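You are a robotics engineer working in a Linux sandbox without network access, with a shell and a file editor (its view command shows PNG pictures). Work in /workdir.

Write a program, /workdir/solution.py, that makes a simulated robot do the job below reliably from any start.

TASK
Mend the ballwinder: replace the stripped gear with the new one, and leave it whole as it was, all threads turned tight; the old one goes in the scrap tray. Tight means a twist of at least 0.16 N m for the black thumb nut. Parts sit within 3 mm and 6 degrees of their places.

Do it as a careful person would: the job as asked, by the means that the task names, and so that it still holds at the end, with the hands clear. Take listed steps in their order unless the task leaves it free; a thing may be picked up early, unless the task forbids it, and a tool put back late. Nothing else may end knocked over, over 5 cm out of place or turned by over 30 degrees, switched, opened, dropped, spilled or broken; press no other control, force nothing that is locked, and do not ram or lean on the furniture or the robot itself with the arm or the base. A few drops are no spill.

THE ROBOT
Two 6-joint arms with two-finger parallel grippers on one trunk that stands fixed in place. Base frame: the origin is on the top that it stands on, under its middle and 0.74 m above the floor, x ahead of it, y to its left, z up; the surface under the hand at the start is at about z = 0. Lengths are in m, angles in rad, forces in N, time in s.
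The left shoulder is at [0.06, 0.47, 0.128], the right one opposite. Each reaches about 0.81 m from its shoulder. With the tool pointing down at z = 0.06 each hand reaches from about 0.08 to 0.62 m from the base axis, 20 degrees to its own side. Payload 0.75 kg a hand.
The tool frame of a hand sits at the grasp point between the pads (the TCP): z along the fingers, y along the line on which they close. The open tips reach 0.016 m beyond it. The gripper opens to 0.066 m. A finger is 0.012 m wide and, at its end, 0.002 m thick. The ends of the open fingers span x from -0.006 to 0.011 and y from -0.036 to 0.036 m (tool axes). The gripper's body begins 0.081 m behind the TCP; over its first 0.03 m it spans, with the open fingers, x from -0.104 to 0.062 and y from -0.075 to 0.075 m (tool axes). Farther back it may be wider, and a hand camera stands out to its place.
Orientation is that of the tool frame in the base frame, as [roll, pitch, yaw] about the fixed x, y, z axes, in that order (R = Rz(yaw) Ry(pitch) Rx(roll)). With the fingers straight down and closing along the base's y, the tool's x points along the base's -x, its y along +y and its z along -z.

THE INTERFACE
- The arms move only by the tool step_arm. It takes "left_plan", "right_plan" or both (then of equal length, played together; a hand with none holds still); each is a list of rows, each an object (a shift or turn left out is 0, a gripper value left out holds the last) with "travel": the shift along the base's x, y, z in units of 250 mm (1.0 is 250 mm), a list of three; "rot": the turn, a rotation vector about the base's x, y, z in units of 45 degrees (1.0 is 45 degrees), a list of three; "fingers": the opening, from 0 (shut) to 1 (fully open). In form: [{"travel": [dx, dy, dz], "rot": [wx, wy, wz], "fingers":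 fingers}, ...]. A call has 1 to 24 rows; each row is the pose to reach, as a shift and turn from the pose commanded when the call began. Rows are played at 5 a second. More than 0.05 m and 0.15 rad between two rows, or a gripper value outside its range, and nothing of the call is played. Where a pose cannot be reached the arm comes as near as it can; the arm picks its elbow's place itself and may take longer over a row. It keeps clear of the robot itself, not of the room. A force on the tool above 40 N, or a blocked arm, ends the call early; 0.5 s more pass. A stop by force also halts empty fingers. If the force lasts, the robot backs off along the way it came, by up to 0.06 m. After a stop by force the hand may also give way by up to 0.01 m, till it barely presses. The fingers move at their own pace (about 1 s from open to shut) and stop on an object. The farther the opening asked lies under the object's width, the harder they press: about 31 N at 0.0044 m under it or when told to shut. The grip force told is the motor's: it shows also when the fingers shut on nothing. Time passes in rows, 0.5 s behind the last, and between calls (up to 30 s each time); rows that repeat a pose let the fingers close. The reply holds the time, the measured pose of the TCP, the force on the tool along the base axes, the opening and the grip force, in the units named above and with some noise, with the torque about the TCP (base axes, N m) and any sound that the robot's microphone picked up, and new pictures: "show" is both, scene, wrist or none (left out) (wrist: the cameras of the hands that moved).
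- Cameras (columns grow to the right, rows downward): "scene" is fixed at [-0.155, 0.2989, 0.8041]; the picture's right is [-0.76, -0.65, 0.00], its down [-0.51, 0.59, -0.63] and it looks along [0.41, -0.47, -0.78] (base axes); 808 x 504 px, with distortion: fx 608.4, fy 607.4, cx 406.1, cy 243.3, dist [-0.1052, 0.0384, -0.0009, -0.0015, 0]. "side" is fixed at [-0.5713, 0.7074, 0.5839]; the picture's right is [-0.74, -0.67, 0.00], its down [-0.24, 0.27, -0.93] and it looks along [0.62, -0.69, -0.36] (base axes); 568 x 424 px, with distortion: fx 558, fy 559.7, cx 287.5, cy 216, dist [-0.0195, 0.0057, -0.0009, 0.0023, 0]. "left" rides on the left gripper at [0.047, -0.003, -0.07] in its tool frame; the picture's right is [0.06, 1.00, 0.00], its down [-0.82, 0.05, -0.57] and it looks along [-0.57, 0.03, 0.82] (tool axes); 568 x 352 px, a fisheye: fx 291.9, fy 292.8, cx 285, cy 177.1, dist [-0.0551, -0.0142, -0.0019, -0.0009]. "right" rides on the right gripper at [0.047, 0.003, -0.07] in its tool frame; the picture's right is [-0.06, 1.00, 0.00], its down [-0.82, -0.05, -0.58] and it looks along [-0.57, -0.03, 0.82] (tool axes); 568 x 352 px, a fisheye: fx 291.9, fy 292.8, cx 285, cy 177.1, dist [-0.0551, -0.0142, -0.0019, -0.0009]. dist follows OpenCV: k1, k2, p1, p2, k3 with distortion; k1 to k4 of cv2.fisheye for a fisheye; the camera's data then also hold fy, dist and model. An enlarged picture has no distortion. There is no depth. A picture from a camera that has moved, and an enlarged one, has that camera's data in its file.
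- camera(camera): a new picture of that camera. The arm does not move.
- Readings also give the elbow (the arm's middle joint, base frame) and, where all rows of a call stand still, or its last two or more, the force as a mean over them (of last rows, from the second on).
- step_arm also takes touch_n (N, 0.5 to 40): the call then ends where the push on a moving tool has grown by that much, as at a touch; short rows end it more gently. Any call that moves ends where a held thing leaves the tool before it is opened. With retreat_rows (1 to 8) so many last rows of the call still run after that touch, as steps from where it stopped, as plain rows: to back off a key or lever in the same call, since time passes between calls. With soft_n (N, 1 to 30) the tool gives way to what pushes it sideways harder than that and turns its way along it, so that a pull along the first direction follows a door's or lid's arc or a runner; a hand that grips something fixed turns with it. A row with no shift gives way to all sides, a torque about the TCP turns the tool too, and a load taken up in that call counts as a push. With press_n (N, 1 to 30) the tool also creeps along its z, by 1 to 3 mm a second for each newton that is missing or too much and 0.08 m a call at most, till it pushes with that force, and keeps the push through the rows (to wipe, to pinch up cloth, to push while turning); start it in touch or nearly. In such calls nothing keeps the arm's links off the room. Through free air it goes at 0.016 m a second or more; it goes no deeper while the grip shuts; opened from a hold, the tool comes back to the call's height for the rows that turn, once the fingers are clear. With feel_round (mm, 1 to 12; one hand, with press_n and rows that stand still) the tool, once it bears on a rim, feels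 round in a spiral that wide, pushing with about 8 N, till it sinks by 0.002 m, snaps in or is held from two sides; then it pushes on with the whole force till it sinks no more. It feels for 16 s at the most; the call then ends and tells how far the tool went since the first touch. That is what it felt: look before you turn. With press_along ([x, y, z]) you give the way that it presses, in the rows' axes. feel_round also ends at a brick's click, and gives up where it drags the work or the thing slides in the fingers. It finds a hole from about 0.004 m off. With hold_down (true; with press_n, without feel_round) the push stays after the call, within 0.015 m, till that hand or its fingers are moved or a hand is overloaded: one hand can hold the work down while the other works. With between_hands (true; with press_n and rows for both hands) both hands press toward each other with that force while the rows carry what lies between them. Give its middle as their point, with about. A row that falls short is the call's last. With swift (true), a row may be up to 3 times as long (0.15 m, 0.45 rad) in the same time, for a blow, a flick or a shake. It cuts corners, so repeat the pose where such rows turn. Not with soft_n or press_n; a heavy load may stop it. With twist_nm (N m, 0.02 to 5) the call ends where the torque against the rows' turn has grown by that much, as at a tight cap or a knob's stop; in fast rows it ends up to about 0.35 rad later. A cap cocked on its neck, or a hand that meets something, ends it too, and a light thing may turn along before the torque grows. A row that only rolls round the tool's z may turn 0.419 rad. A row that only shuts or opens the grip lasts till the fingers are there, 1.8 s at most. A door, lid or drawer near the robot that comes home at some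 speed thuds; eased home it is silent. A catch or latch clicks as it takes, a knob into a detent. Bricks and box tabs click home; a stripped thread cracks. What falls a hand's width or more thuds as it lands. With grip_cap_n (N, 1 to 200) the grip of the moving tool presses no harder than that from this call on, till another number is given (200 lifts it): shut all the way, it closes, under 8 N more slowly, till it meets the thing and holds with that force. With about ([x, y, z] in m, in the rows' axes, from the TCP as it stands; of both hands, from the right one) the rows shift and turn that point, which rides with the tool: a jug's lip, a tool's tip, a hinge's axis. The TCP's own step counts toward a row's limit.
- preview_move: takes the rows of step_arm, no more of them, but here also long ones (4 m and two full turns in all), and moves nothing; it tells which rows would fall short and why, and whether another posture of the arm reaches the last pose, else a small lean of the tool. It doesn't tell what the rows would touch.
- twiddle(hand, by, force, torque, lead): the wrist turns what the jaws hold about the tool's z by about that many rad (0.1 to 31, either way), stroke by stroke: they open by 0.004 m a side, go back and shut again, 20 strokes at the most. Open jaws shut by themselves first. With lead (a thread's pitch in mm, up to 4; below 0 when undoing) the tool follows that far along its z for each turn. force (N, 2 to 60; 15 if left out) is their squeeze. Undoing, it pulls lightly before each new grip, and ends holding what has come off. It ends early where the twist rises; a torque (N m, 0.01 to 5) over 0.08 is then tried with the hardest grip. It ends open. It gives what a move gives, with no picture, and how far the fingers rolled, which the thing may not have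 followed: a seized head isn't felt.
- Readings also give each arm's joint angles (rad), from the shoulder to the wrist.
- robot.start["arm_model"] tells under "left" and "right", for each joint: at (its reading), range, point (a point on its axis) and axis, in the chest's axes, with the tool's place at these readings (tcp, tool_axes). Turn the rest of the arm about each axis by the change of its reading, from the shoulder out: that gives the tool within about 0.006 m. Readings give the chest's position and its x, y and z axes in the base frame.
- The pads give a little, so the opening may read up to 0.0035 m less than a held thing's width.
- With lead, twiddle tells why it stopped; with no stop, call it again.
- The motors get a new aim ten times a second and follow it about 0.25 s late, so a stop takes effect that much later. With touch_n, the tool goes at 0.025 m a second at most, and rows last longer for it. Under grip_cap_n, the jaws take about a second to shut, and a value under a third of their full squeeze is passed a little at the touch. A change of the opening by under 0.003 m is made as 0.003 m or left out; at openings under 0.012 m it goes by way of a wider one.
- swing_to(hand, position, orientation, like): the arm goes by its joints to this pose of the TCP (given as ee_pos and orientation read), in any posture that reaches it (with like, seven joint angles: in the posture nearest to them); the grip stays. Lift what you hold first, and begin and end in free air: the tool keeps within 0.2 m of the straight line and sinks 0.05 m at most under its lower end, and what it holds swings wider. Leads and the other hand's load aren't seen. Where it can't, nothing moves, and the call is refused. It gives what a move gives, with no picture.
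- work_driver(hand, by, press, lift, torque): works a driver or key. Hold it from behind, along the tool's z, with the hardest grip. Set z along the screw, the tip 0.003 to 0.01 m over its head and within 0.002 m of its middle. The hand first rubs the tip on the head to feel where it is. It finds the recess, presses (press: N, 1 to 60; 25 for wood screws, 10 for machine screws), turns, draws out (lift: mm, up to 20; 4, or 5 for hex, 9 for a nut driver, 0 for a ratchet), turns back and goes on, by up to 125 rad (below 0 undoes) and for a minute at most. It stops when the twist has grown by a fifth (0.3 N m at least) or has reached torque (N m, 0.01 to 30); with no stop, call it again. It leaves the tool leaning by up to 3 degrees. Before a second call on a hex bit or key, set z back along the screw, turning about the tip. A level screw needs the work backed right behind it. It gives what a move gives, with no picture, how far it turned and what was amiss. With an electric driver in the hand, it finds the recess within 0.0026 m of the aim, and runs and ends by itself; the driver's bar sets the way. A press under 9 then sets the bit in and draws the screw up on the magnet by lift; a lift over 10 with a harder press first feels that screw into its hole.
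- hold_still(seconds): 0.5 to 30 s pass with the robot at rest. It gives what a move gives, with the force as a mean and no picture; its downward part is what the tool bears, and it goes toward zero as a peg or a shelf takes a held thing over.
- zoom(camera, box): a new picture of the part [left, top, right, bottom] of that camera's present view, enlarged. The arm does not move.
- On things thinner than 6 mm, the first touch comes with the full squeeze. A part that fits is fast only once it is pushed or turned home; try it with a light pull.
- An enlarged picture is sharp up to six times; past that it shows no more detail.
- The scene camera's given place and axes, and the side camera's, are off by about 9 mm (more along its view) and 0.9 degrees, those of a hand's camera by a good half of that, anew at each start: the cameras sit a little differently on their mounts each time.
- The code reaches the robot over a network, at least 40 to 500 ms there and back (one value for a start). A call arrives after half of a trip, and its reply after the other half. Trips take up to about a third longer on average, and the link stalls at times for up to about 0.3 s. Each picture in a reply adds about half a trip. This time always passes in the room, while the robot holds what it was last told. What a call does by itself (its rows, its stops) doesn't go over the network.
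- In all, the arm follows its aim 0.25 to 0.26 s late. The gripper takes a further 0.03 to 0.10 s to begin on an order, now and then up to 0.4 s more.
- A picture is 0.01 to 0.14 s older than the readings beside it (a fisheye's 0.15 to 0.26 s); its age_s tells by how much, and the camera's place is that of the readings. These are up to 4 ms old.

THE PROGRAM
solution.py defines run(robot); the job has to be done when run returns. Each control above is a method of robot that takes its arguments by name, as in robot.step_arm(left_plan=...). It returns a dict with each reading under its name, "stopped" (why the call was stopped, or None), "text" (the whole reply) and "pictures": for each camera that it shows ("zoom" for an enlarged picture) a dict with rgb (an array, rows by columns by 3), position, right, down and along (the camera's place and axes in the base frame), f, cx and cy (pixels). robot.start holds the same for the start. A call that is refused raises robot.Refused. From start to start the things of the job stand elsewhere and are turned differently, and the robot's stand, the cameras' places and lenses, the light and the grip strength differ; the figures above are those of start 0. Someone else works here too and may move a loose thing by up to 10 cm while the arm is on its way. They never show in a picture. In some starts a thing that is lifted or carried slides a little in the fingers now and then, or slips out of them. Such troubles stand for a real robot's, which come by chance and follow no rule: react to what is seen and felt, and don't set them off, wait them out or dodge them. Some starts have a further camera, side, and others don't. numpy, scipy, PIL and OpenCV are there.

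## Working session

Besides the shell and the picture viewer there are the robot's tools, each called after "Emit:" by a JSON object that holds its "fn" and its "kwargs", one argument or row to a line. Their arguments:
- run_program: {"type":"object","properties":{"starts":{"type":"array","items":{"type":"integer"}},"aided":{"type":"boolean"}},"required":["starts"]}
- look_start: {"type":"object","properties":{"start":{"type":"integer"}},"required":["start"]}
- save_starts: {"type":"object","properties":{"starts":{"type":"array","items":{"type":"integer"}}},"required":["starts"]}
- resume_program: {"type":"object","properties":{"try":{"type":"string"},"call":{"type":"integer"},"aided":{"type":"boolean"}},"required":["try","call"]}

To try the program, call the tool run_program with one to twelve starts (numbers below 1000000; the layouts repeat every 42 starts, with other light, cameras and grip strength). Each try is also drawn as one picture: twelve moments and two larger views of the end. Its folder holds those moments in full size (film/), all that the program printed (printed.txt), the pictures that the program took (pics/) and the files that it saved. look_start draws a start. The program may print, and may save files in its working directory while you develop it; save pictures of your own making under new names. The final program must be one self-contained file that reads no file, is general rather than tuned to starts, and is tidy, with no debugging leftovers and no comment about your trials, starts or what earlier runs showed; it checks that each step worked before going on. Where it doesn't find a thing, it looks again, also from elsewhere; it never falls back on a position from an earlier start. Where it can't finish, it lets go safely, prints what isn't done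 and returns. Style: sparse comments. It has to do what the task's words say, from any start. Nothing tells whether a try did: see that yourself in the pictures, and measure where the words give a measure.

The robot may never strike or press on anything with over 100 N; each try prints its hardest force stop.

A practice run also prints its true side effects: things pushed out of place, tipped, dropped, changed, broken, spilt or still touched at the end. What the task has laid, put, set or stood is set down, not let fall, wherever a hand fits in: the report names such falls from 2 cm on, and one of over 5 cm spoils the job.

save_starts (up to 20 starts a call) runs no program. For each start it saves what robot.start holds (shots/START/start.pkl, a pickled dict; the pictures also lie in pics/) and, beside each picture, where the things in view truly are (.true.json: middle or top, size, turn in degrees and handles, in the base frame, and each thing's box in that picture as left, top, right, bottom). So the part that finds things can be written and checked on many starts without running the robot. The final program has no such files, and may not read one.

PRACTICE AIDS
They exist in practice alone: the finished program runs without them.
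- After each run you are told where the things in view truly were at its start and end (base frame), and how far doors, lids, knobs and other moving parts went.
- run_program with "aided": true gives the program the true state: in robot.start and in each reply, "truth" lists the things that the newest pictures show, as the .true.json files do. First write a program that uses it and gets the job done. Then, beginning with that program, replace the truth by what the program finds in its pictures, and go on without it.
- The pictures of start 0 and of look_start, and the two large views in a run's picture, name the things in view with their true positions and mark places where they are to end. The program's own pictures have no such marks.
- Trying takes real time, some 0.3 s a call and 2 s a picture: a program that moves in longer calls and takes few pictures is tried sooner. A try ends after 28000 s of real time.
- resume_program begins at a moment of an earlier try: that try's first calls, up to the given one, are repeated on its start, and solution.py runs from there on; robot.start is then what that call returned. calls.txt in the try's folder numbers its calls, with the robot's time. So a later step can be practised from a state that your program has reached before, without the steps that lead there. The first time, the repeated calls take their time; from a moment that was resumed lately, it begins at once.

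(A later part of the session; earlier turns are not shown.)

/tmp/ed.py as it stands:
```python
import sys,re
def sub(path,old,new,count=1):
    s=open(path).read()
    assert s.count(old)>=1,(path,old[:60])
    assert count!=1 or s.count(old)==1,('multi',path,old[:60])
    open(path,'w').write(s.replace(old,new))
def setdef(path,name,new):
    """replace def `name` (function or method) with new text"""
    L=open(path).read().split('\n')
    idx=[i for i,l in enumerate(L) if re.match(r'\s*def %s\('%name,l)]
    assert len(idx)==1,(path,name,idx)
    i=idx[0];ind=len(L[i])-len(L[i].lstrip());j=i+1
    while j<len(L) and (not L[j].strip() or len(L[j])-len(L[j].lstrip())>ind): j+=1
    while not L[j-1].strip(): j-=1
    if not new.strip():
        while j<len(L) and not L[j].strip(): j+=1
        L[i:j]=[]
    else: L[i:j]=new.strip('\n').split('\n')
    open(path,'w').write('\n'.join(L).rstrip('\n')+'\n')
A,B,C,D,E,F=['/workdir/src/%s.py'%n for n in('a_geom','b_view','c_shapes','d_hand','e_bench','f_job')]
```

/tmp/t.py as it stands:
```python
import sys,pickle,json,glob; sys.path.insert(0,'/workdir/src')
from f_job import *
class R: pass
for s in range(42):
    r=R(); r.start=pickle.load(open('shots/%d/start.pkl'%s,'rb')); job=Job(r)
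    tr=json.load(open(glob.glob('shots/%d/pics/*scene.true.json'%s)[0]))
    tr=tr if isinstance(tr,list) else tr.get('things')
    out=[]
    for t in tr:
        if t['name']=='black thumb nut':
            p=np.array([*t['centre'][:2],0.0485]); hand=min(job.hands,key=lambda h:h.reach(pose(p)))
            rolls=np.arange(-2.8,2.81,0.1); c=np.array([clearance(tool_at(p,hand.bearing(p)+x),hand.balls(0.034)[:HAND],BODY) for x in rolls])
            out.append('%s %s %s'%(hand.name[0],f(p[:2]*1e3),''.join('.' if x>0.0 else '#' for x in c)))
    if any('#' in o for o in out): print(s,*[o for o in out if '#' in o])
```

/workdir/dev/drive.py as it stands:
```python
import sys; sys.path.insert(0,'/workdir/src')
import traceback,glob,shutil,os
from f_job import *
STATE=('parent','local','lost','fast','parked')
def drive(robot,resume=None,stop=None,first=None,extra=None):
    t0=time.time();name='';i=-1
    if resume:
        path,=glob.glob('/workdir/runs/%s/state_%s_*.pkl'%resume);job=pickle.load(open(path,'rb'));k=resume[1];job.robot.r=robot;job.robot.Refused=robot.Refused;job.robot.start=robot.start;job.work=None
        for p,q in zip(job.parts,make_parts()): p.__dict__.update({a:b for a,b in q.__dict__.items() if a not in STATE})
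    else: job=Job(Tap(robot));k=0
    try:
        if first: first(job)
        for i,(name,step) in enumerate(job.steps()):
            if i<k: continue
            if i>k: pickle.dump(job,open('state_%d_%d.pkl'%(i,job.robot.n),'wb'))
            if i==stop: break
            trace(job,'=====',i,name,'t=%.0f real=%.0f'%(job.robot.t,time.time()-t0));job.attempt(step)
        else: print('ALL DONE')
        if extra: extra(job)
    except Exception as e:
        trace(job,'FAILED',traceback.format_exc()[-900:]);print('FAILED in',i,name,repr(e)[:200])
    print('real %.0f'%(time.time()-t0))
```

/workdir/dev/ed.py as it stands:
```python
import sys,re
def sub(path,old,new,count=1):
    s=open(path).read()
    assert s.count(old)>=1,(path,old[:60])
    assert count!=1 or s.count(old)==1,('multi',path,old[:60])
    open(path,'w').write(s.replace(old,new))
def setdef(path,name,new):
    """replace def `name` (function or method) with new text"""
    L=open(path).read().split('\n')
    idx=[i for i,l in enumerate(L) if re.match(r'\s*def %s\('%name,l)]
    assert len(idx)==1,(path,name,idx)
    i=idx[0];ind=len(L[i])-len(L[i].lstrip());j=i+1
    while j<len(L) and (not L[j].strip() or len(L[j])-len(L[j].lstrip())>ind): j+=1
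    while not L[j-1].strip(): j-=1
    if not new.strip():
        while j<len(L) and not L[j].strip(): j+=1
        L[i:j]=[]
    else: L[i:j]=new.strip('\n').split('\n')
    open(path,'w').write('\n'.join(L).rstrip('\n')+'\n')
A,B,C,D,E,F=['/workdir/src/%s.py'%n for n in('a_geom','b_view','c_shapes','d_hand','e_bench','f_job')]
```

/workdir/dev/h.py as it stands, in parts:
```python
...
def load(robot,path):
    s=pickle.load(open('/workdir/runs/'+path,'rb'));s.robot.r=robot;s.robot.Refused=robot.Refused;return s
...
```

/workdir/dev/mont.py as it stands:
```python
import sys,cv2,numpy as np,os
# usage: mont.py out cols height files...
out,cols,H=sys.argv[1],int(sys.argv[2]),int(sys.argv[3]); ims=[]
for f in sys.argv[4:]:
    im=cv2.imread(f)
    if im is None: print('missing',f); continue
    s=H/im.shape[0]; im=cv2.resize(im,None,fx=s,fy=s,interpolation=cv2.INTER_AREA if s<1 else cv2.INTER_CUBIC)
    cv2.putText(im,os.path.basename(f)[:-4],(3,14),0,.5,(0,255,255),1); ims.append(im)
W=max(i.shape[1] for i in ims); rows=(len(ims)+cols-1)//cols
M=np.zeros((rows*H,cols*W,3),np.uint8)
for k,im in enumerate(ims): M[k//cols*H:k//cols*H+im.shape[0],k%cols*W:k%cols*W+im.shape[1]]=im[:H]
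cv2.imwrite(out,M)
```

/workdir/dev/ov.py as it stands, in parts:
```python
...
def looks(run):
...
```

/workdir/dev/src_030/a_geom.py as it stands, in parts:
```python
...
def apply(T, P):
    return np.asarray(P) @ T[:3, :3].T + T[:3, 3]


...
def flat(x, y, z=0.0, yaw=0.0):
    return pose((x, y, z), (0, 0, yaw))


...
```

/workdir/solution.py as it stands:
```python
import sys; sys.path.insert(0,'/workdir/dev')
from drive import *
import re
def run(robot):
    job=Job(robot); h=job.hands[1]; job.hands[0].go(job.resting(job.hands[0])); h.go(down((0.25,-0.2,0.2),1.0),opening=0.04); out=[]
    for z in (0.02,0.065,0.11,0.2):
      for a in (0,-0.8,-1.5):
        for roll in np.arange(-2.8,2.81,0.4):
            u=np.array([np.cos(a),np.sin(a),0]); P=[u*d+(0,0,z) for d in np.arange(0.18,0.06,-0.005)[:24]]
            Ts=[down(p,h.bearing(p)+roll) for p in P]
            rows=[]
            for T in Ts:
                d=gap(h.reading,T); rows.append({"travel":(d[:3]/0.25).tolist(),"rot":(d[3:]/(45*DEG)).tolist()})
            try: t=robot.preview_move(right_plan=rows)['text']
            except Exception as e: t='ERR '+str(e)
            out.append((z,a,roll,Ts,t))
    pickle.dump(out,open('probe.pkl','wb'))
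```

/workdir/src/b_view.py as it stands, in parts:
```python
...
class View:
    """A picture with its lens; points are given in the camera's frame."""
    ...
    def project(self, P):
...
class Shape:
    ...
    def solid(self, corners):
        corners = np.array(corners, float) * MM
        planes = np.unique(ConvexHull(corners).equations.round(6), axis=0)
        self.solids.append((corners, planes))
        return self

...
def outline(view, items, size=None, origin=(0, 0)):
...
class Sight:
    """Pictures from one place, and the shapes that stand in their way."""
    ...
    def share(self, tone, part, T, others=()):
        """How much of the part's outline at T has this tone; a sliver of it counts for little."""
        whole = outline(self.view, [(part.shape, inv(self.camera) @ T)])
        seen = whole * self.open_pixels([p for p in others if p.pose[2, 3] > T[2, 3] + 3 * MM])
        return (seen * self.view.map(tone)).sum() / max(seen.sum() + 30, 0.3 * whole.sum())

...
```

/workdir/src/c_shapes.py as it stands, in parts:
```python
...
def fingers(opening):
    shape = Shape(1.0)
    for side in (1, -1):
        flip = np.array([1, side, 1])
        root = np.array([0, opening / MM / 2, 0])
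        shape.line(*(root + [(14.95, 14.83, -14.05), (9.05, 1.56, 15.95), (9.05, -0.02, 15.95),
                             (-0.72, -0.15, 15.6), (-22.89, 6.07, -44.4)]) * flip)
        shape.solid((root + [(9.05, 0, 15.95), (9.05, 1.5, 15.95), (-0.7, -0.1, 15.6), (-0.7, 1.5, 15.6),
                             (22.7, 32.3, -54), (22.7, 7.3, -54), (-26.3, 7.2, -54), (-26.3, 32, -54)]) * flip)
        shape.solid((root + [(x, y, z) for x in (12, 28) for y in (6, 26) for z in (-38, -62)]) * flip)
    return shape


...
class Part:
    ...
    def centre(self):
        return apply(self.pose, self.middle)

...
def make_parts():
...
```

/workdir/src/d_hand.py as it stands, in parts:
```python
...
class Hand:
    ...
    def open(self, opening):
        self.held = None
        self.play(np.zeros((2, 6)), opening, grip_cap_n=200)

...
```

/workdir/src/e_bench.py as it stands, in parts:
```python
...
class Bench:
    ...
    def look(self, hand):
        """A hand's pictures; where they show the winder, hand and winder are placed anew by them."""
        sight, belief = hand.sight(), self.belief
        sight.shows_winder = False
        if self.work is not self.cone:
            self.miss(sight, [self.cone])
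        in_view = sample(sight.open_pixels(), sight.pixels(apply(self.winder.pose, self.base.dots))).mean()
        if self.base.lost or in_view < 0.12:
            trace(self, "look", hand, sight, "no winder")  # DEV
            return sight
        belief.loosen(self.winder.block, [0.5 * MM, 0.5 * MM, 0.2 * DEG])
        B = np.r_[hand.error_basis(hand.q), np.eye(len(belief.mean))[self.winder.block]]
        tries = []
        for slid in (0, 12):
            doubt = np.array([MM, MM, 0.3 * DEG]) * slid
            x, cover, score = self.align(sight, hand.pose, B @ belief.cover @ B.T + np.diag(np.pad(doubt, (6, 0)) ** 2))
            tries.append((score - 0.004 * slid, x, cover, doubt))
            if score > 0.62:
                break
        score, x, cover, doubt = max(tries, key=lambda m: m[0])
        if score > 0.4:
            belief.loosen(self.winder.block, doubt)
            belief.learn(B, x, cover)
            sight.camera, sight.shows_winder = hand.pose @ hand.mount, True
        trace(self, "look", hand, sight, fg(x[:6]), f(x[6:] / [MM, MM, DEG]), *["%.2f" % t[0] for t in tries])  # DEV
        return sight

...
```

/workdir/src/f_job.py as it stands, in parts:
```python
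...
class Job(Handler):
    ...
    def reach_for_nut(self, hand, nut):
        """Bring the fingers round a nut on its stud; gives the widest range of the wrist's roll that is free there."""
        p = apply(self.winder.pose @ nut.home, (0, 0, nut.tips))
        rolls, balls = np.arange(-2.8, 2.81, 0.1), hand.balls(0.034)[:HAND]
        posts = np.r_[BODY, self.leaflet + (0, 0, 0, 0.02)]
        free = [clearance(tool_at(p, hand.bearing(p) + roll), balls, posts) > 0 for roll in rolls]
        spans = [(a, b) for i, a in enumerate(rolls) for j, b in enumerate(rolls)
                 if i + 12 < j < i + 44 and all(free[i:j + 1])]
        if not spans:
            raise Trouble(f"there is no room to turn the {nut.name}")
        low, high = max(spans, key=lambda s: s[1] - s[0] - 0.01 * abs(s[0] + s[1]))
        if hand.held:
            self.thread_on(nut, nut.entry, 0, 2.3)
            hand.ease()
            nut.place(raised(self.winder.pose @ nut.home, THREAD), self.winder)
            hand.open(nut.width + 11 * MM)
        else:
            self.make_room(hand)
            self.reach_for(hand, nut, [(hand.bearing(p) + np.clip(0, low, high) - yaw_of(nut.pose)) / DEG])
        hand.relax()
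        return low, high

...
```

```bash
cd /workdir && sed -i "s/''.join('.' if x>0.0 else '#' for x in c)/''.join('.' if x>0.0095 else '#' if x<0 else str(int(x*1e3)) for x in c)/" /tmp/t.py; python3 /tmp/t.py; python3 - <<'E'
import sys,pickle,glob; sys.path.insert(0,'/workdir/src')
from f_job import *
for r in sorted(glob.glob('/workdir/runs/030_*')):
    o=open(r+'/looks.pkl','rb'); L={'left':[],'right':[]}
    while True:
        try: d=pickle.load(o)
        except EOFError: break
        if 'camera' in d and d['reading'][2,3]<0.09: L[d['hand']].append(apply(d['camera']@inv(d['mount']),(0,0,-.06))-apply(d['reading'],(0,0,-.06)))
    print(r[-8:],*[f(np.abs(v).max(0)*1e3) for v in L.values()])
E
```

```text
8 l [110.0 50.0] ..........4########1.....................................
21 l [110.0 0.0] 8.....2##########6....976444469.........................7
22 r [110.0 0.0] 7.........................964444679....6##########2.....8
34 l [110.0 0.0] 8.....2##########6....976444469.........................7
35 r [110.0 0.0] 7.........................964444679....6##########2.....8
0_start0 [4.0 5.0 5.2] [2.5 2.7 2.3]
_start12 [7.7 5.9 1.8] [10.5 5.9 3.1]
_start15 [6.9 7.3 2.3] [12.4 5.7 7.9]
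_start17 [3.5 5.7 0.9] [3.0 4.7 1.9]
0_start2 [2.3 11.1 3.3] [6.3 4.6 5.0]
_start22 [2.1 1.8 1.8] [4.7 2.5 1.2]
_start35 [2.7 8.9 2.8] [7.9 5.1 1.4]
0_start8 [6.1 5.5 2.2] [4.1 6.9 2.5]
```

```bash
cd /workdir && cat > /tmp/p3.py <<'E'
import sys; sys.path.insert(0,'/workdir/dev')
from ed import *
sub(F,'self.leaflet + (0, 0, 0, 0.02)]','self.leaflet + (0, 0, 0, 0.015)]')
sub(F,'balls, posts) > 0 for roll','balls, posts) > 5 * MM for roll')
E
python3 /tmp/p3.py; cat > dev/build.py <<'E'
import glob,sys,ast,builtins,re
HEAD='''"""Mends the ballwinder: takes it apart, swaps the stripped gear for the new one and puts it together again.

Things are found by fitting their shapes to the pictures. The winder also serves as the mark by which
each hand learns how far it truly is from where its readings put it.
"""
'''
parts=[]
for p in sorted(glob.glob('/workdir/src/[a-f]_*.py')):
    L=[l for l in open(p).read().split('\n') if not l.endswith(('# BUILD','# DEV'))]
    parts.append('\n'.join(L).strip('\n'))
s=HEAD+'\n\n\n'.join(parts)+'\n'
out=sys.argv[1] if len(sys.argv)>1 else '/workdir/solution.py'
open(out,'w').write(s)
import symtable
top=symtable.symtable(s,'s','exec');G={x.get_name() for x in top.get_symbols() if x.is_assigned() or x.is_imported()}
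used=set()
def walk(t):
    for x in t.get_symbols():
        if x.is_referenced() and x.is_global():
            used.add(x.get_name())
            if x.get_name() not in G and not hasattr(builtins,x.get_name()): print('UNDEFINED',x.get_name(),t.get_name())
        if t.get_type()=='function' and x.is_local() and not x.is_referenced() and x.get_name() not in('_','self') and not any(x.get_name() in getattr(c,'get_frees',lambda:())() for c in t.get_children()): print('unused local',x.get_name(),t.get_name())
    for c in t.get_children(): walk(c)
walk(top)
print('unused globals',G-used-{'run'})
for m in re.findall(r'    def (\w+)',s):
    if len(re.findall(r'\b%s\b'%m,s))<2: print('unused method',m)
print(len(s.split('\n')),'lines; longest',max(map(len,s.split('\n'))))
E
cat > dev/stub.py <<'E'
import sys; sys.path.insert(0,'/workdir/dev')
from drive import *
def run(robot): drive(robot)
E
python3 dev/build.py
```

```text
unused local edge edge_distances
unused local angle edge_distances
unused local .0 genexpr
unused local .0 genexpr
unused local z box
unused local turn drum
unused local .0 genexpr
unused local .0 genexpr
unused local .0 genexpr
unused local P fit
unused local .0 genexpr
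unused local seed spot
unused local .0 genexpr
unused local shift slide
unused local .0 genexpr
unused local r disc
unused local x disc
unused local y disc
UNDEFINED self top
unused local T rests
unused local turn gear_shape
unused local z gear_shape
unused local .0 genexpr
unused local opening balls
unused local parts others
unused local T layout
unused local rise hover
unused local y lookouts
unused local .0 genexpr
unused local riders find_winder
unused local .0 genexpr
unused local .0 genexpr
unused local .0 genexpr
unused local room free_place
unused local margin free_place
unused local .0 genexpr
unused local .0 genexpr
unused local .0 genexpr
unused local balls roomiest
unused local posts roomiest
unused local .0 genexpr
unused local .0 genexpr
unused local .0 genexpr
unused local taken parking
unused local rest parking
unused local balls reach_for_nut
unused local posts reach_for_nut
unused local free reach_for_nut
unused local crown press_home
unused local .0 genexpr
unused globals set()
1743 lines; longest 125
```

```bash
cd /workdir && sed -i '/unused local/d' dev/build.py && sed -i "s/not in G and not/not in G|{'self'} and not/" dev/build.py && python3 dev/build.py
```

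```text
unused globals set()
1743 lines; longest 125
```

Emit:
{"fn": "run_program", "kwargs": {
  "starts": [22,21,9,15]
}}

```text
start 22: the program ran to its end; ended at 944 s after 889 calls; force stops 0; side effects: none; picture: runs/032_start22/film.png
truly, at the start (base frame, m): large drive gear middle [0.11, -0.147, 0.035], turned 90.0 degrees; spindle pinion middle [0.11, -0.059, 0.035], turned 90.0 degrees; new gear middle [0.162, 0.06, 0.01], turned 35.0 degrees; bridge plate middle [0.11, -0.1, 0.042], turned 90.0 degrees; black thumb nut middle [0.11, -0.2, 0.052], turned 90.0 degrees; black thumb nut middle [0.11, 0.0, 0.052], turned 90.0 degrees; ballwinder crank middle [0.131, -0.147, 0.073], turned 90.0 degrees; winding cone middle [0.11, -0.059, 0.094], turned 90.0 degrees; stripped gear middle [0.11, -0.091, 0.028], turned 90.0 degrees; scrap tray top [0.209, 0.235, 0.004], turned 73.0 degrees; ballwinder base middle [0.11, -0.1, 0.029], turned 90.0 degrees; scrap tray middle [0.209, 0.235, 0.013], turned 73.0 degrees
truly, at the end (base frame, m): large drive gear middle [0.109, -0.148, 0.035], turned 90.0 degrees; spindle pinion middle [0.109, -0.06, 0.035], turned 89.0 degrees; new gear middle [0.109, -0.091, 0.028], turned 87.0 degrees; bridge plate middle [0.221, -0.141, 0.003], turned 75.0 degrees; black thumb nut middle [0.142, -0.27, 0.008], turned -179.0 degrees; black thumb nut middle [0.213, -0.001, 0.008], turned -135.0 degrees; ballwinder crank middle [0.075, -0.233, 0.026], turned -179.0 degrees; winding cone middle [0.088, 0.114, 0.045], turned -45.0 degrees; stripped gear middle [0.21, 0.234, 0.014], turned 144.0 degrees; scrap tray top [0.209, 0.235, 0.004], turned 73.0 degrees; scrap tray middle [0.209, 0.235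, 0.013], turned 73.0 degrees; ballwinder base middle [0.109, -0.101, 0.029], turned 90.0 degrees; leaflet middle [-0.193, -0.06, 0.133], turned 94.0 degrees
Setback: the fingers missed the nut by the cone.
Setback: the cone isn't where it was.
Setback: the cone isn't where it was.
Setback: the cone isn't where it was.
Setback: the cone isn't where it was.
Setback: the cone isn't where it was.
Setback: the cone isn't where it was.
Not done: fit the bridge; tighten the nut by the crank; tighten the nut by the cone; fit the crank; fit the cone; move the hands clear.

start 21: the program ran to its end; ended at 1323 s after 1327 calls; force stops 0; side effects: none; picture: runs/032_start21/film.png
truly, at the start (base frame, m): large drive gear middle [0.11, -0.147, 0.035], turned 90.0 degrees; spindle pinion middle [0.11, -0.059, 0.035], turned 90.0 degrees; new gear middle [0.239, 0.097, 0.01], turned -23.0 degrees; bridge plate middle [0.11, -0.1, 0.042], turned 90.0 degrees; black thumb nut middle [0.11, -0.2, 0.052], turned 90.0 degrees; black thumb nut middle [0.11, 0.0, 0.052], turned 90.0 degrees; ballwinder crank middle [0.131, -0.147, 0.073], turned 90.0 degrees; winding cone middle [0.11, -0.059, 0.094], turned 90.0 degrees; stripped gear middle [0.11, -0.091, 0.028], turned 90.0 degrees; scrap tray top [0.06, 0.256, 0.004], turned 53.0 degrees; ballwinder base middle [0.11, -0.1, 0.029], turned 90.0 degrees; scrap tray middle [0.06, 0.256, 0.013], turned 53.0 degrees
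truly, at the end (base frame, m): large drive gear middle [0.102, -0.106, 0.035], turned 96.0 degrees; spindle pinion middle [0.095, -0.018, 0.035], turned 95.0 degrees; new gear middle [0.098, -0.05, 0.028], turned -64.0 degrees; bridge plate middle [0.098, -0.058, 0.042], turned 96.0 degrees; black thumb nut middle [0.107, -0.159, 0.052], turned -62.0 degrees; black thumb nut middle [0.09, 0.041, 0.052], turned 167.0 degrees; ballwinder crank middle [0.123, -0.104, 0.073], turned 95.0 degrees; winding cone middle [0.095, -0.018, 0.094], turned -8.0 degrees; stripped gear middle [0.061, 0.257, 0.014], turned 96.0 degrees; scrap tray top [0.06, 0.256, 0.004], turned 53.0 degrees; scrap tray middle [0.06, 0.256, 0.013], turned 53.0 degrees; ballwinder base middle [0.099, -0.059, 0.029], turned 95.0 degrees
Setback: the left arm was stopped on its way.
Setback: the left arm was stopped on its way.
Setback: the crank slipped out of the fingers.
The ballwinder is mended and the stripped gear is in the scrap tray.

start 9: the program ran to its end; ended at 1205 s after 1148 calls; force stops 0; side effects: none; picture: runs/032_start9/film.png
truly, at the start (base frame, m): large drive gear middle [0.16, -0.097, 0.035], turned 90.0 degrees; spindle pinion middle [0.16, -0.009, 0.035], turned 90.0 degrees; new gear middle [0.201, 0.239, 0.01], turned 15.0 degrees; bridge plate middle [0.16, -0.05, 0.042], turned 90.0 degrees; black thumb nut middle [0.16, -0.15, 0.052], turned 90.0 degrees; black thumb nut middle [0.16, 0.05, 0.052], turned 90.0 degrees; ballwinder crank middle [0.181, -0.097, 0.073], turned 90.0 degrees; winding cone middle [0.16, -0.009, 0.094], turned 90.0 degrees; stripped gear middle [0.16, -0.041, 0.028], turned 90.0 degrees; ballwinder base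 middle [0.16, -0.05, 0.029], turned 90.0 degrees; scrap tray middle [0.02, 0.28, 0.013], turned 96.0 degrees
truly, at the end (base frame, m): large drive gear middle [0.154, -0.079, 0.035], turned 94.0 degrees; spindle pinion middle [0.15, 0.008, 0.035], turned 93.0 degrees; new gear middle [0.151, -0.024, 0.028], turned 11.0 degrees; bridge plate middle [0.152, -0.032, 0.042], turned 94.0 degrees; black thumb nut middle [0.158, -0.133, 0.052], turned -157.0 degrees; black thumb nut middle [0.146, 0.067, 0.052], turned -92.0 degrees; ballwinder crank middle [0.175, -0.078, 0.073], turned 94.0 degrees; winding cone middle [0.15, 0.008, 0.094], turned -26.0 degrees; stripped gear middle [0.018, 0.278, 0.014], turned 39.0 degrees; scrap tray middle [0.02, 0.28, 0.013], turned 96.0 degrees; ballwinder base middle [0.152, -0.033, 0.029], turned 94.0 degrees; leaflet middle [-0.188, -0.093, 0.133], turned 86.0 degrees
The ballwinder is mended and the stripped gear is in the scrap tray.

start 15: the program ran to its end; ended at 1156 s after 1137 calls; force stops 1, the hardest at 40 N; side effects: none; picture: runs/032_start15/film.png
truly, at the start (base frame, m): large drive gear middle [0.14, 0.097, 0.035], turned -90.0 degrees; spindle pinion middle [0.14, 0.009, 0.035], turned -90.0 degrees; new gear middle [0.013, -0.097, 0.01], turned 48.0 degrees; bridge plate middle [0.14, 0.05, 0.042], turned -90.0 degrees; black thumb nut middle [0.14, 0.15, 0.052], turned -90.0 degrees; black thumb nut middle [0.14, -0.05, 0.052], turned -90.0 degrees; ballwinder crank middle [0.119, 0.097, 0.073], turned -90.0 degrees; winding cone middle [0.14, 0.009, 0.094], turned -90.0 degrees; stripped gear middle [0.14, 0.041, 0.028], turned -90.0 degrees; scrap tray top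 [0.14, -0.237, 0.004], turned -2.0 degrees; leaflet middle [0.352, -0.018, 0.133], turned -97.0 degrees; ballwinder base middle [0.14, 0.05, 0.029], turned -90.0 degrees; scrap tray middle [0.14, -0.237, 0.013], turned -2.0 degrees
truly, at the end (base frame, m): large drive gear middle [0.136, 0.091, 0.035], turned -91.0 degrees; spindle pinion middle [0.135, 0.004, 0.035], turned -87.0 degrees; new gear middle [0.136, 0.036, 0.028], turned 89.0 degrees; bridge plate middle [0.136, 0.044, 0.042], turned -91.0 degrees; black thumb nut middle [0.137, 0.145, 0.052], turned -173.0 degrees; black thumb nut middle [0.135, -0.055, 0.052], turned 75.0 degrees; ballwinder crank middle [0.116, 0.092, 0.073], turned -90.0 degrees; winding cone middle [0.135, 0.004, 0.094], turned 38.0 degrees; stripped gear middle [0.14, -0.236, 0.014], turned -130.0 degrees; scrap tray top [0.141, -0.236, 0.004], turned -2.0 degrees; scrap tray middle [0.141, -0.236, 0.013], turned -2.0 degrees; ballwinder base middle [0.136, 0.045, 0.029], turned -91.0 degrees; leaflet middle [0.352, -0.018, 0.133], turned -97.0 degrees
The ballwinder is mended and the stripped gear is in the scrap tray.
```

```bash
cd /workdir; cp solution.py dev/solution_032.py; ls runs/032_start22 | head; ls runs/032_start22/pics | wc -l; ls runs/032_start22/pics | tail -12; sed -n 1,6p runs/032_start22/calls.txt | cut -c1-300; tail -30 runs/032_start22/calls.txt | cut -c1-200
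```

```text
calls.txt
film
film.png
pics
printed.txt
solution.py
490
922_left.json
922_left.png
923_zoom.json
923_zoom.png
927_left.json
927_left.png
928_zoom.json
928_zoom.png
934_right.json
934_right.png
935_zoom.json
935_zoom.png
1 3.6 s step_arm
2 6.6 s step_arm
3 7.7 s hold_still
4 7.8 s camera
5 8.0 s zoom
6 9.3 s hold_still
860 909.5 s step_arm
861 910.5 s hold_still
862 910.6 s camera
863 910.8 s zoom
864 912.3 s step_arm
865 914.1 s step_arm
866 916.2 s step_arm
867 917.2 s step_arm
868 917.3 s camera
869 919.3 s step_arm
870 920.3 s step_arm
871 921.4 s hold_still
872 921.5 s camera
873 921.6 s zoom
874 925.6 s step_arm
875 926.4 s step_arm
876 927.5 s hold_still
877 927.5 s camera
878 927.7 s zoom
879 931.1 s step_arm
880 932.1 s step_arm
881 935.0 s step_arm
882 936.0 s step_arm
883 937.1 s hold_still
884 937.2 s camera
885 937.3 s zoom
886 939.0 s step_arm
887 940.8 s step_arm
888 943.1 s step_arm
889 944.1 s step_arm
```

View /workdir/runs/032_start22/film.png

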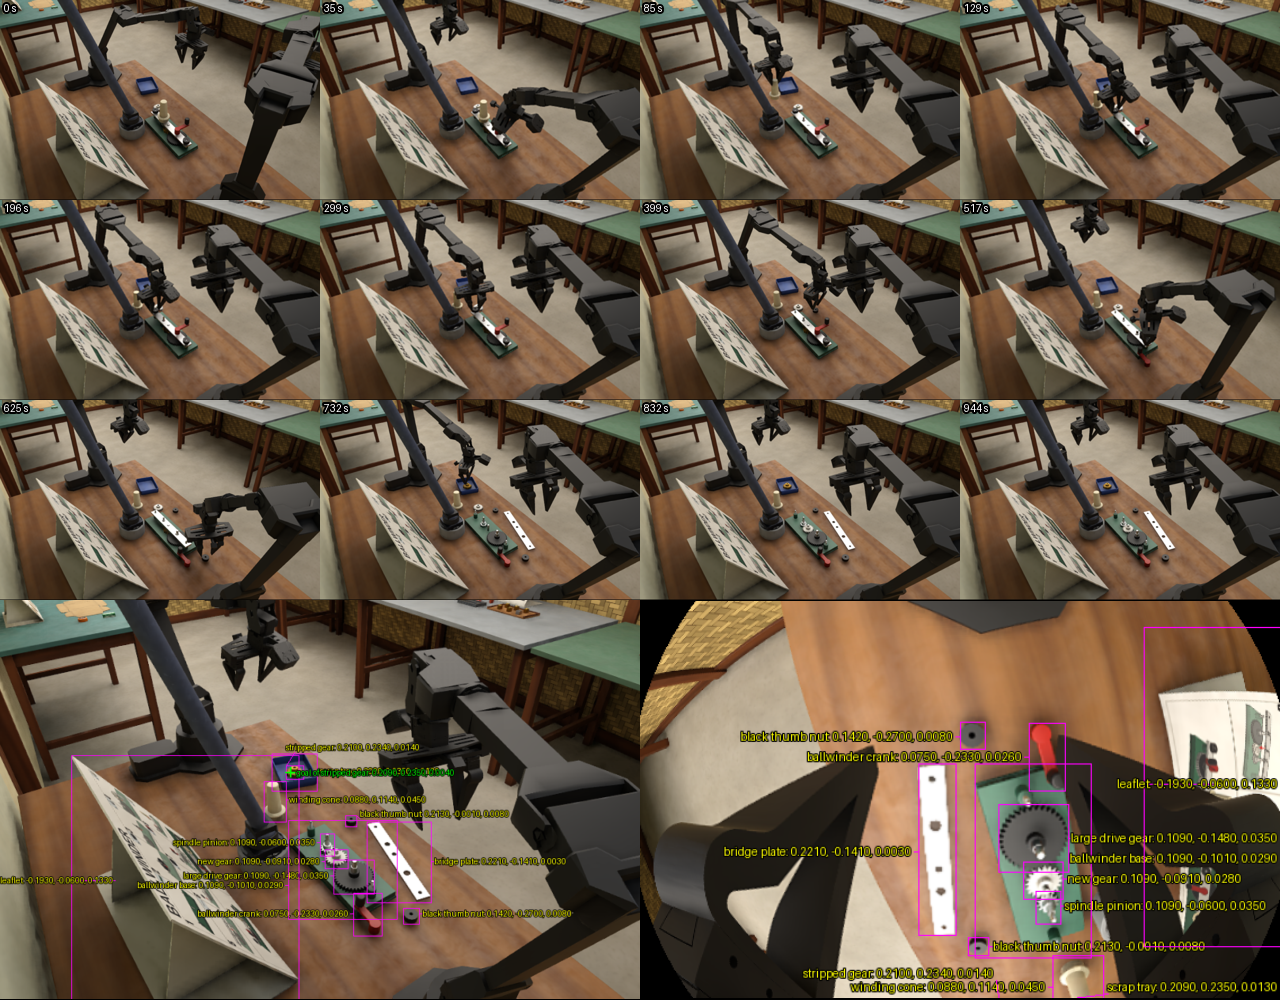

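```bash
cd /workdir && python3 dev/mont.py dev/a.png 2 440 runs/032_start22/pics/934_right.png runs/032_start22/pics/927_left.png runs/032_start22/pics/922_left.png; grep -n "GONE" -B2 runs/030_start22/trace.txt | tail -8 | cut -c1-200
```

```text
--
541-868 look r [0.0 -0.0 -0.1 0.0 0.0 -0.1] [0.1 0.0 0.1] 0.71
542-868 locate bridge [-0.3 -0.1 -0.5 0.1 0.0 0.1] 0.87 0.92 True true-est [-1 1.4 1.8] tilt 0
543:873 wood cone 0.78 GONE
--
565-896 look r [-0.1 0.0 0.1 0.0 -0.0 0.0] [0.1 0.0 0.0] 0.73
566-896 locate bridge [-0.2 0.2 -0.1 -0.0 0.0 0.2] 0.88 0.93 True true-est [-0.9 1.6 1.4] tilt 0
567:900 wood cone 0.83 GONE
```

View /workdir/dev/a.png

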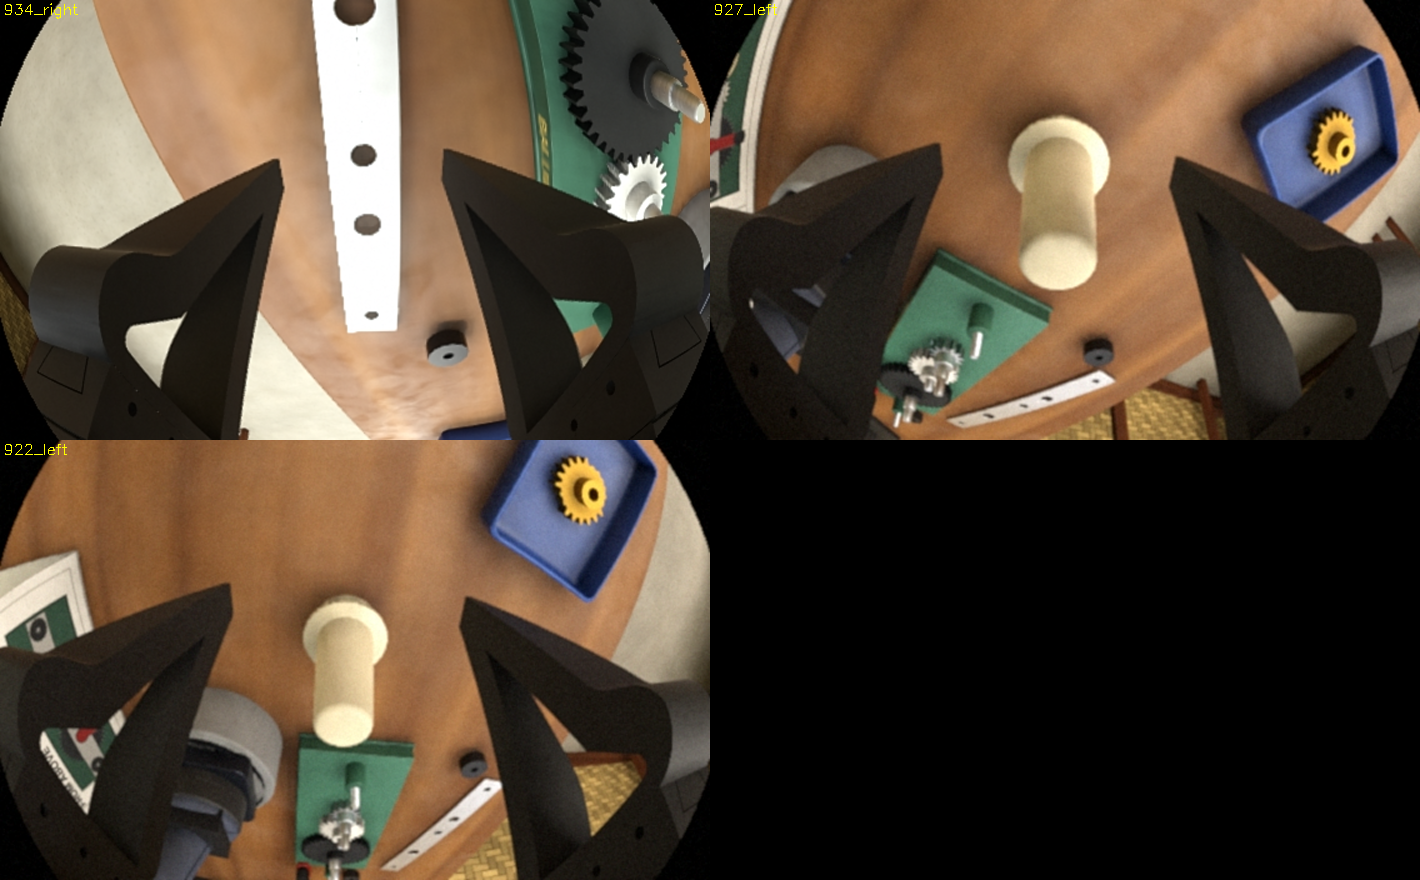

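```bash
cd /workdir && cat runs/032_start22/pics/934_right.json | tr -d ' \n' | cut -c1-600; echo; cat > /tmp/t3.py <<'E'
import sys,pickle,json,glob; sys.path.insert(0,'/workdir/src')
from f_job import *
p=json.load(open('runs/032_start22/pics/934_right.json')); p['rgb']=cv2.imread('runs/032_start22/pics/934_right.png')[...,::-1]
v=View(p); cone=make_parts()[3]; T=flat(0.088,0.114)
P=apply(inv(v.stated)@T,cone.corners); ang=np.degrees(np.arctan2(np.hypot(P[:,0],P[:,1]),P[:,2])); print(ang.min(),ang.max())
uv=v.project(P); print(uv.min(0),uv.max(0))
for t in np.arange(0.8,1.4,0.05): print('%.2f %.0f'%(t,v.project([[np.sin(t),0,np.cos(t)]])[0,0]-v.centre[0]),end='; ')
s=Sight([v],v.stated); print(outline(v,[(cone.shape,inv(v.stated)@T)]).sum(), s.share('wood',cone,T), s.share('pale',cone,T))
w=[]
for k in range(60):
    st=pickle.load(open('shots/%d/start.pkl'%k,'rb'))
    for n in('left','right'):
        v=View(st['pictures'][n]); r=[v.project([[np.sin(t),0,np.cos(t)]])[0,0]-v.centre[0] for t in (1.1,1.2,1.35)]; w.append(r)
print(np.min(w,0),np.max(w,0))
E
python3 /tmp/t3.py
```

```text
{"position":[0.2041,-0.1865,0.1239],"right":[-0.9319,0.3598,0.0451],"down":[0.3164,0.7461,0.5859],"along":[0.1771,0.5603,-0.8091],"f":291.9,"cx":285.0,"cy":177.1,"fy":292.8,"dist":[-0.0551,-0.0142,-0.0019,-0.0009],"model":"fisheye","age_s":0.228}

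42.101862361020615 58.10454900620391
[460.54738136 269.80490933] [507.94598876 349.93739782]
0.80 224; 0.85 236; 0.90 248; 0.95 260; 1.00 271; 1.05 281; 1.10 291; 1.15 300; 1.20 309; 1.25 316; 1.30 322; 1.35 327; 2153 0.6827335 0.009358122
[291.30684244 308.83055325 327.46176989] [291.30684244 308.83055325 327.46176989]
```

```bash
cd /workdir && cat > /tmp/t4.py <<'E'
import sys,pickle,json,glob; sys.path.insert(0,'/workdir/src')
from f_job import *
o=open('runs/030_start22/looks.pkl','rb'); L=[]
while True:
    try: d=pickle.load(o)
    except EOFError: break
    if 'camera' in d: L.append(d)
ims=[]
for want in (0.066,0.047,0.034,0.02):
    d=min(L,key=lambda d:abs(d['opening']-want)+1e-3*(d['hand']=='left'))
    j,ff,c,dist=d['V'][0]; rgb=cv2.imdecode(j,1)
    v=View(dict(rgb=rgb,f=ff[0],fy=ff[1],cx=c[0],cy=c[1],dist=dist,model='fisheye',position=(0,0,0),right=(1,0,0),down=(0,1,0),along=(0,0,1)))
    m=outline(v,[(fingers(d['opening']),inv(d['mount']))]); im=np.uint8(np.clip(rgb[...,::-1]*1.0+15,0,255)).copy()
    cv2.drawContours(im,cv2.findContours(m,cv2.RETR_LIST,1)[0],-1,(0,255,0),1)
    ims.append(np.hstack([im,cv2.cvtColor(np.uint8(v.map('wood')*255),8)]))
cv2.imwrite('dev/a.png',np.vstack(ims))
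E
python3 /tmp/t4.py
```

```text
(no output)
```

View /workdir/dev/a.png

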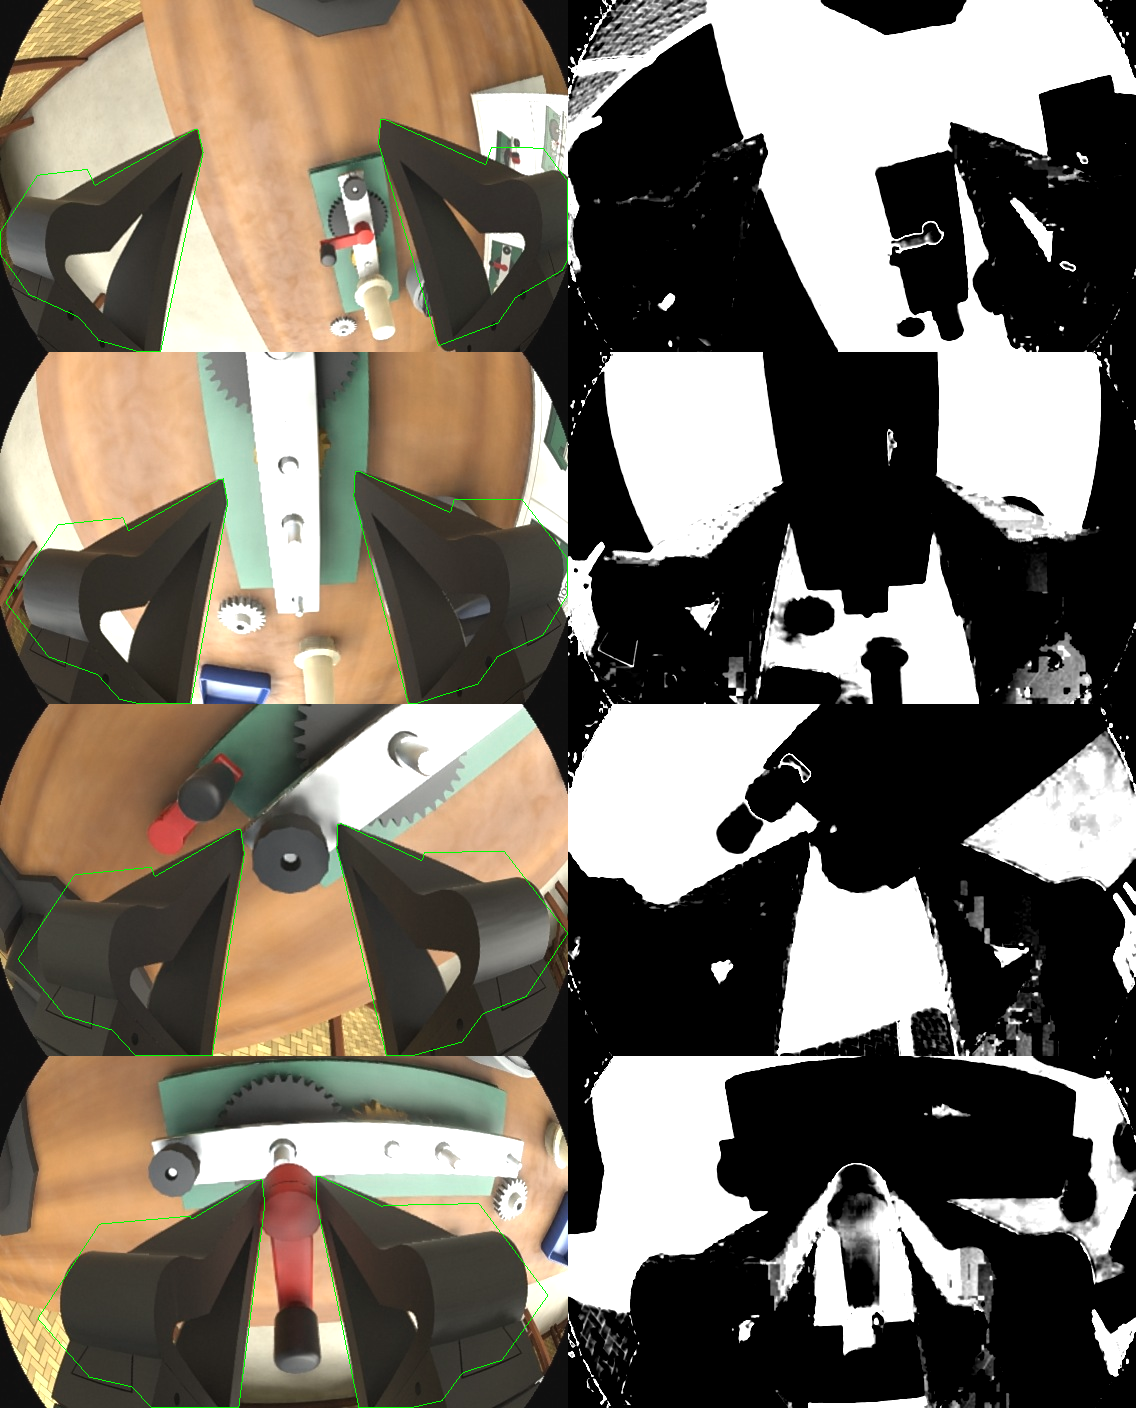

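```bash
cd /workdir && cat > /tmp/p4.py <<'E'
import sys; sys.path.insert(0,'/workdir/dev')
from ed import *
sub(C,'''for z in (-38, -62)]) * flip)
''','''for z in (-38, -62)]) * flip)
        shape.solid((root + [(x, y, z) for x in (-26, 0, 24) for y in (7, 20, 36, 70) for z in (-54, -70)]) * flip)
''')
sub(E,'''        if self.work is not self.cone:
            self.miss''','''        if self.work is not self.cone and self.setbacks < 2:
            self.miss''')
E
python3 /tmp/p4.py; python3 /tmp/t4.py; python3 - <<'E'
import cv2
a=cv2.imread('/workdir/dev/a.png')[:,:568]; cv2.imwrite('/workdir/dev/a.png',cv2.hconcat([a[:704],a[704:]]))
E
ls runs/032_start21/pics/*scene.png | wc -l; python3 - <<'E'
import cv2,glob,numpy as np,re
fs=sorted(glob.glob('/workdir/runs/032_start21/pics/*scene.png'),key=lambda p:int(p.split('/')[-1].split('_')[0]))
ims=[]
for p in fs:
    im=cv2.imread(p)[150:450,280:600].copy(); cv2.putText(im,p.split('/')[-1][:-10],(3,15),0,0.5,(0,255,255),1); ims.append(im)
while len(ims)%5: ims.append(ims[0]*0)
cv2.imwrite('/workdir/dev/b.png',np.vstack([np.hstack(ims[i:i+5]) for i in range(0,len(ims),5)]))
E
grep -v "s step_arm$\|hold_still$\|camera$\|zoom$" runs/032_start15/calls.txt runs/032_start21/calls.txt | cut -c1-220 | head -30
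```

```text
19
```

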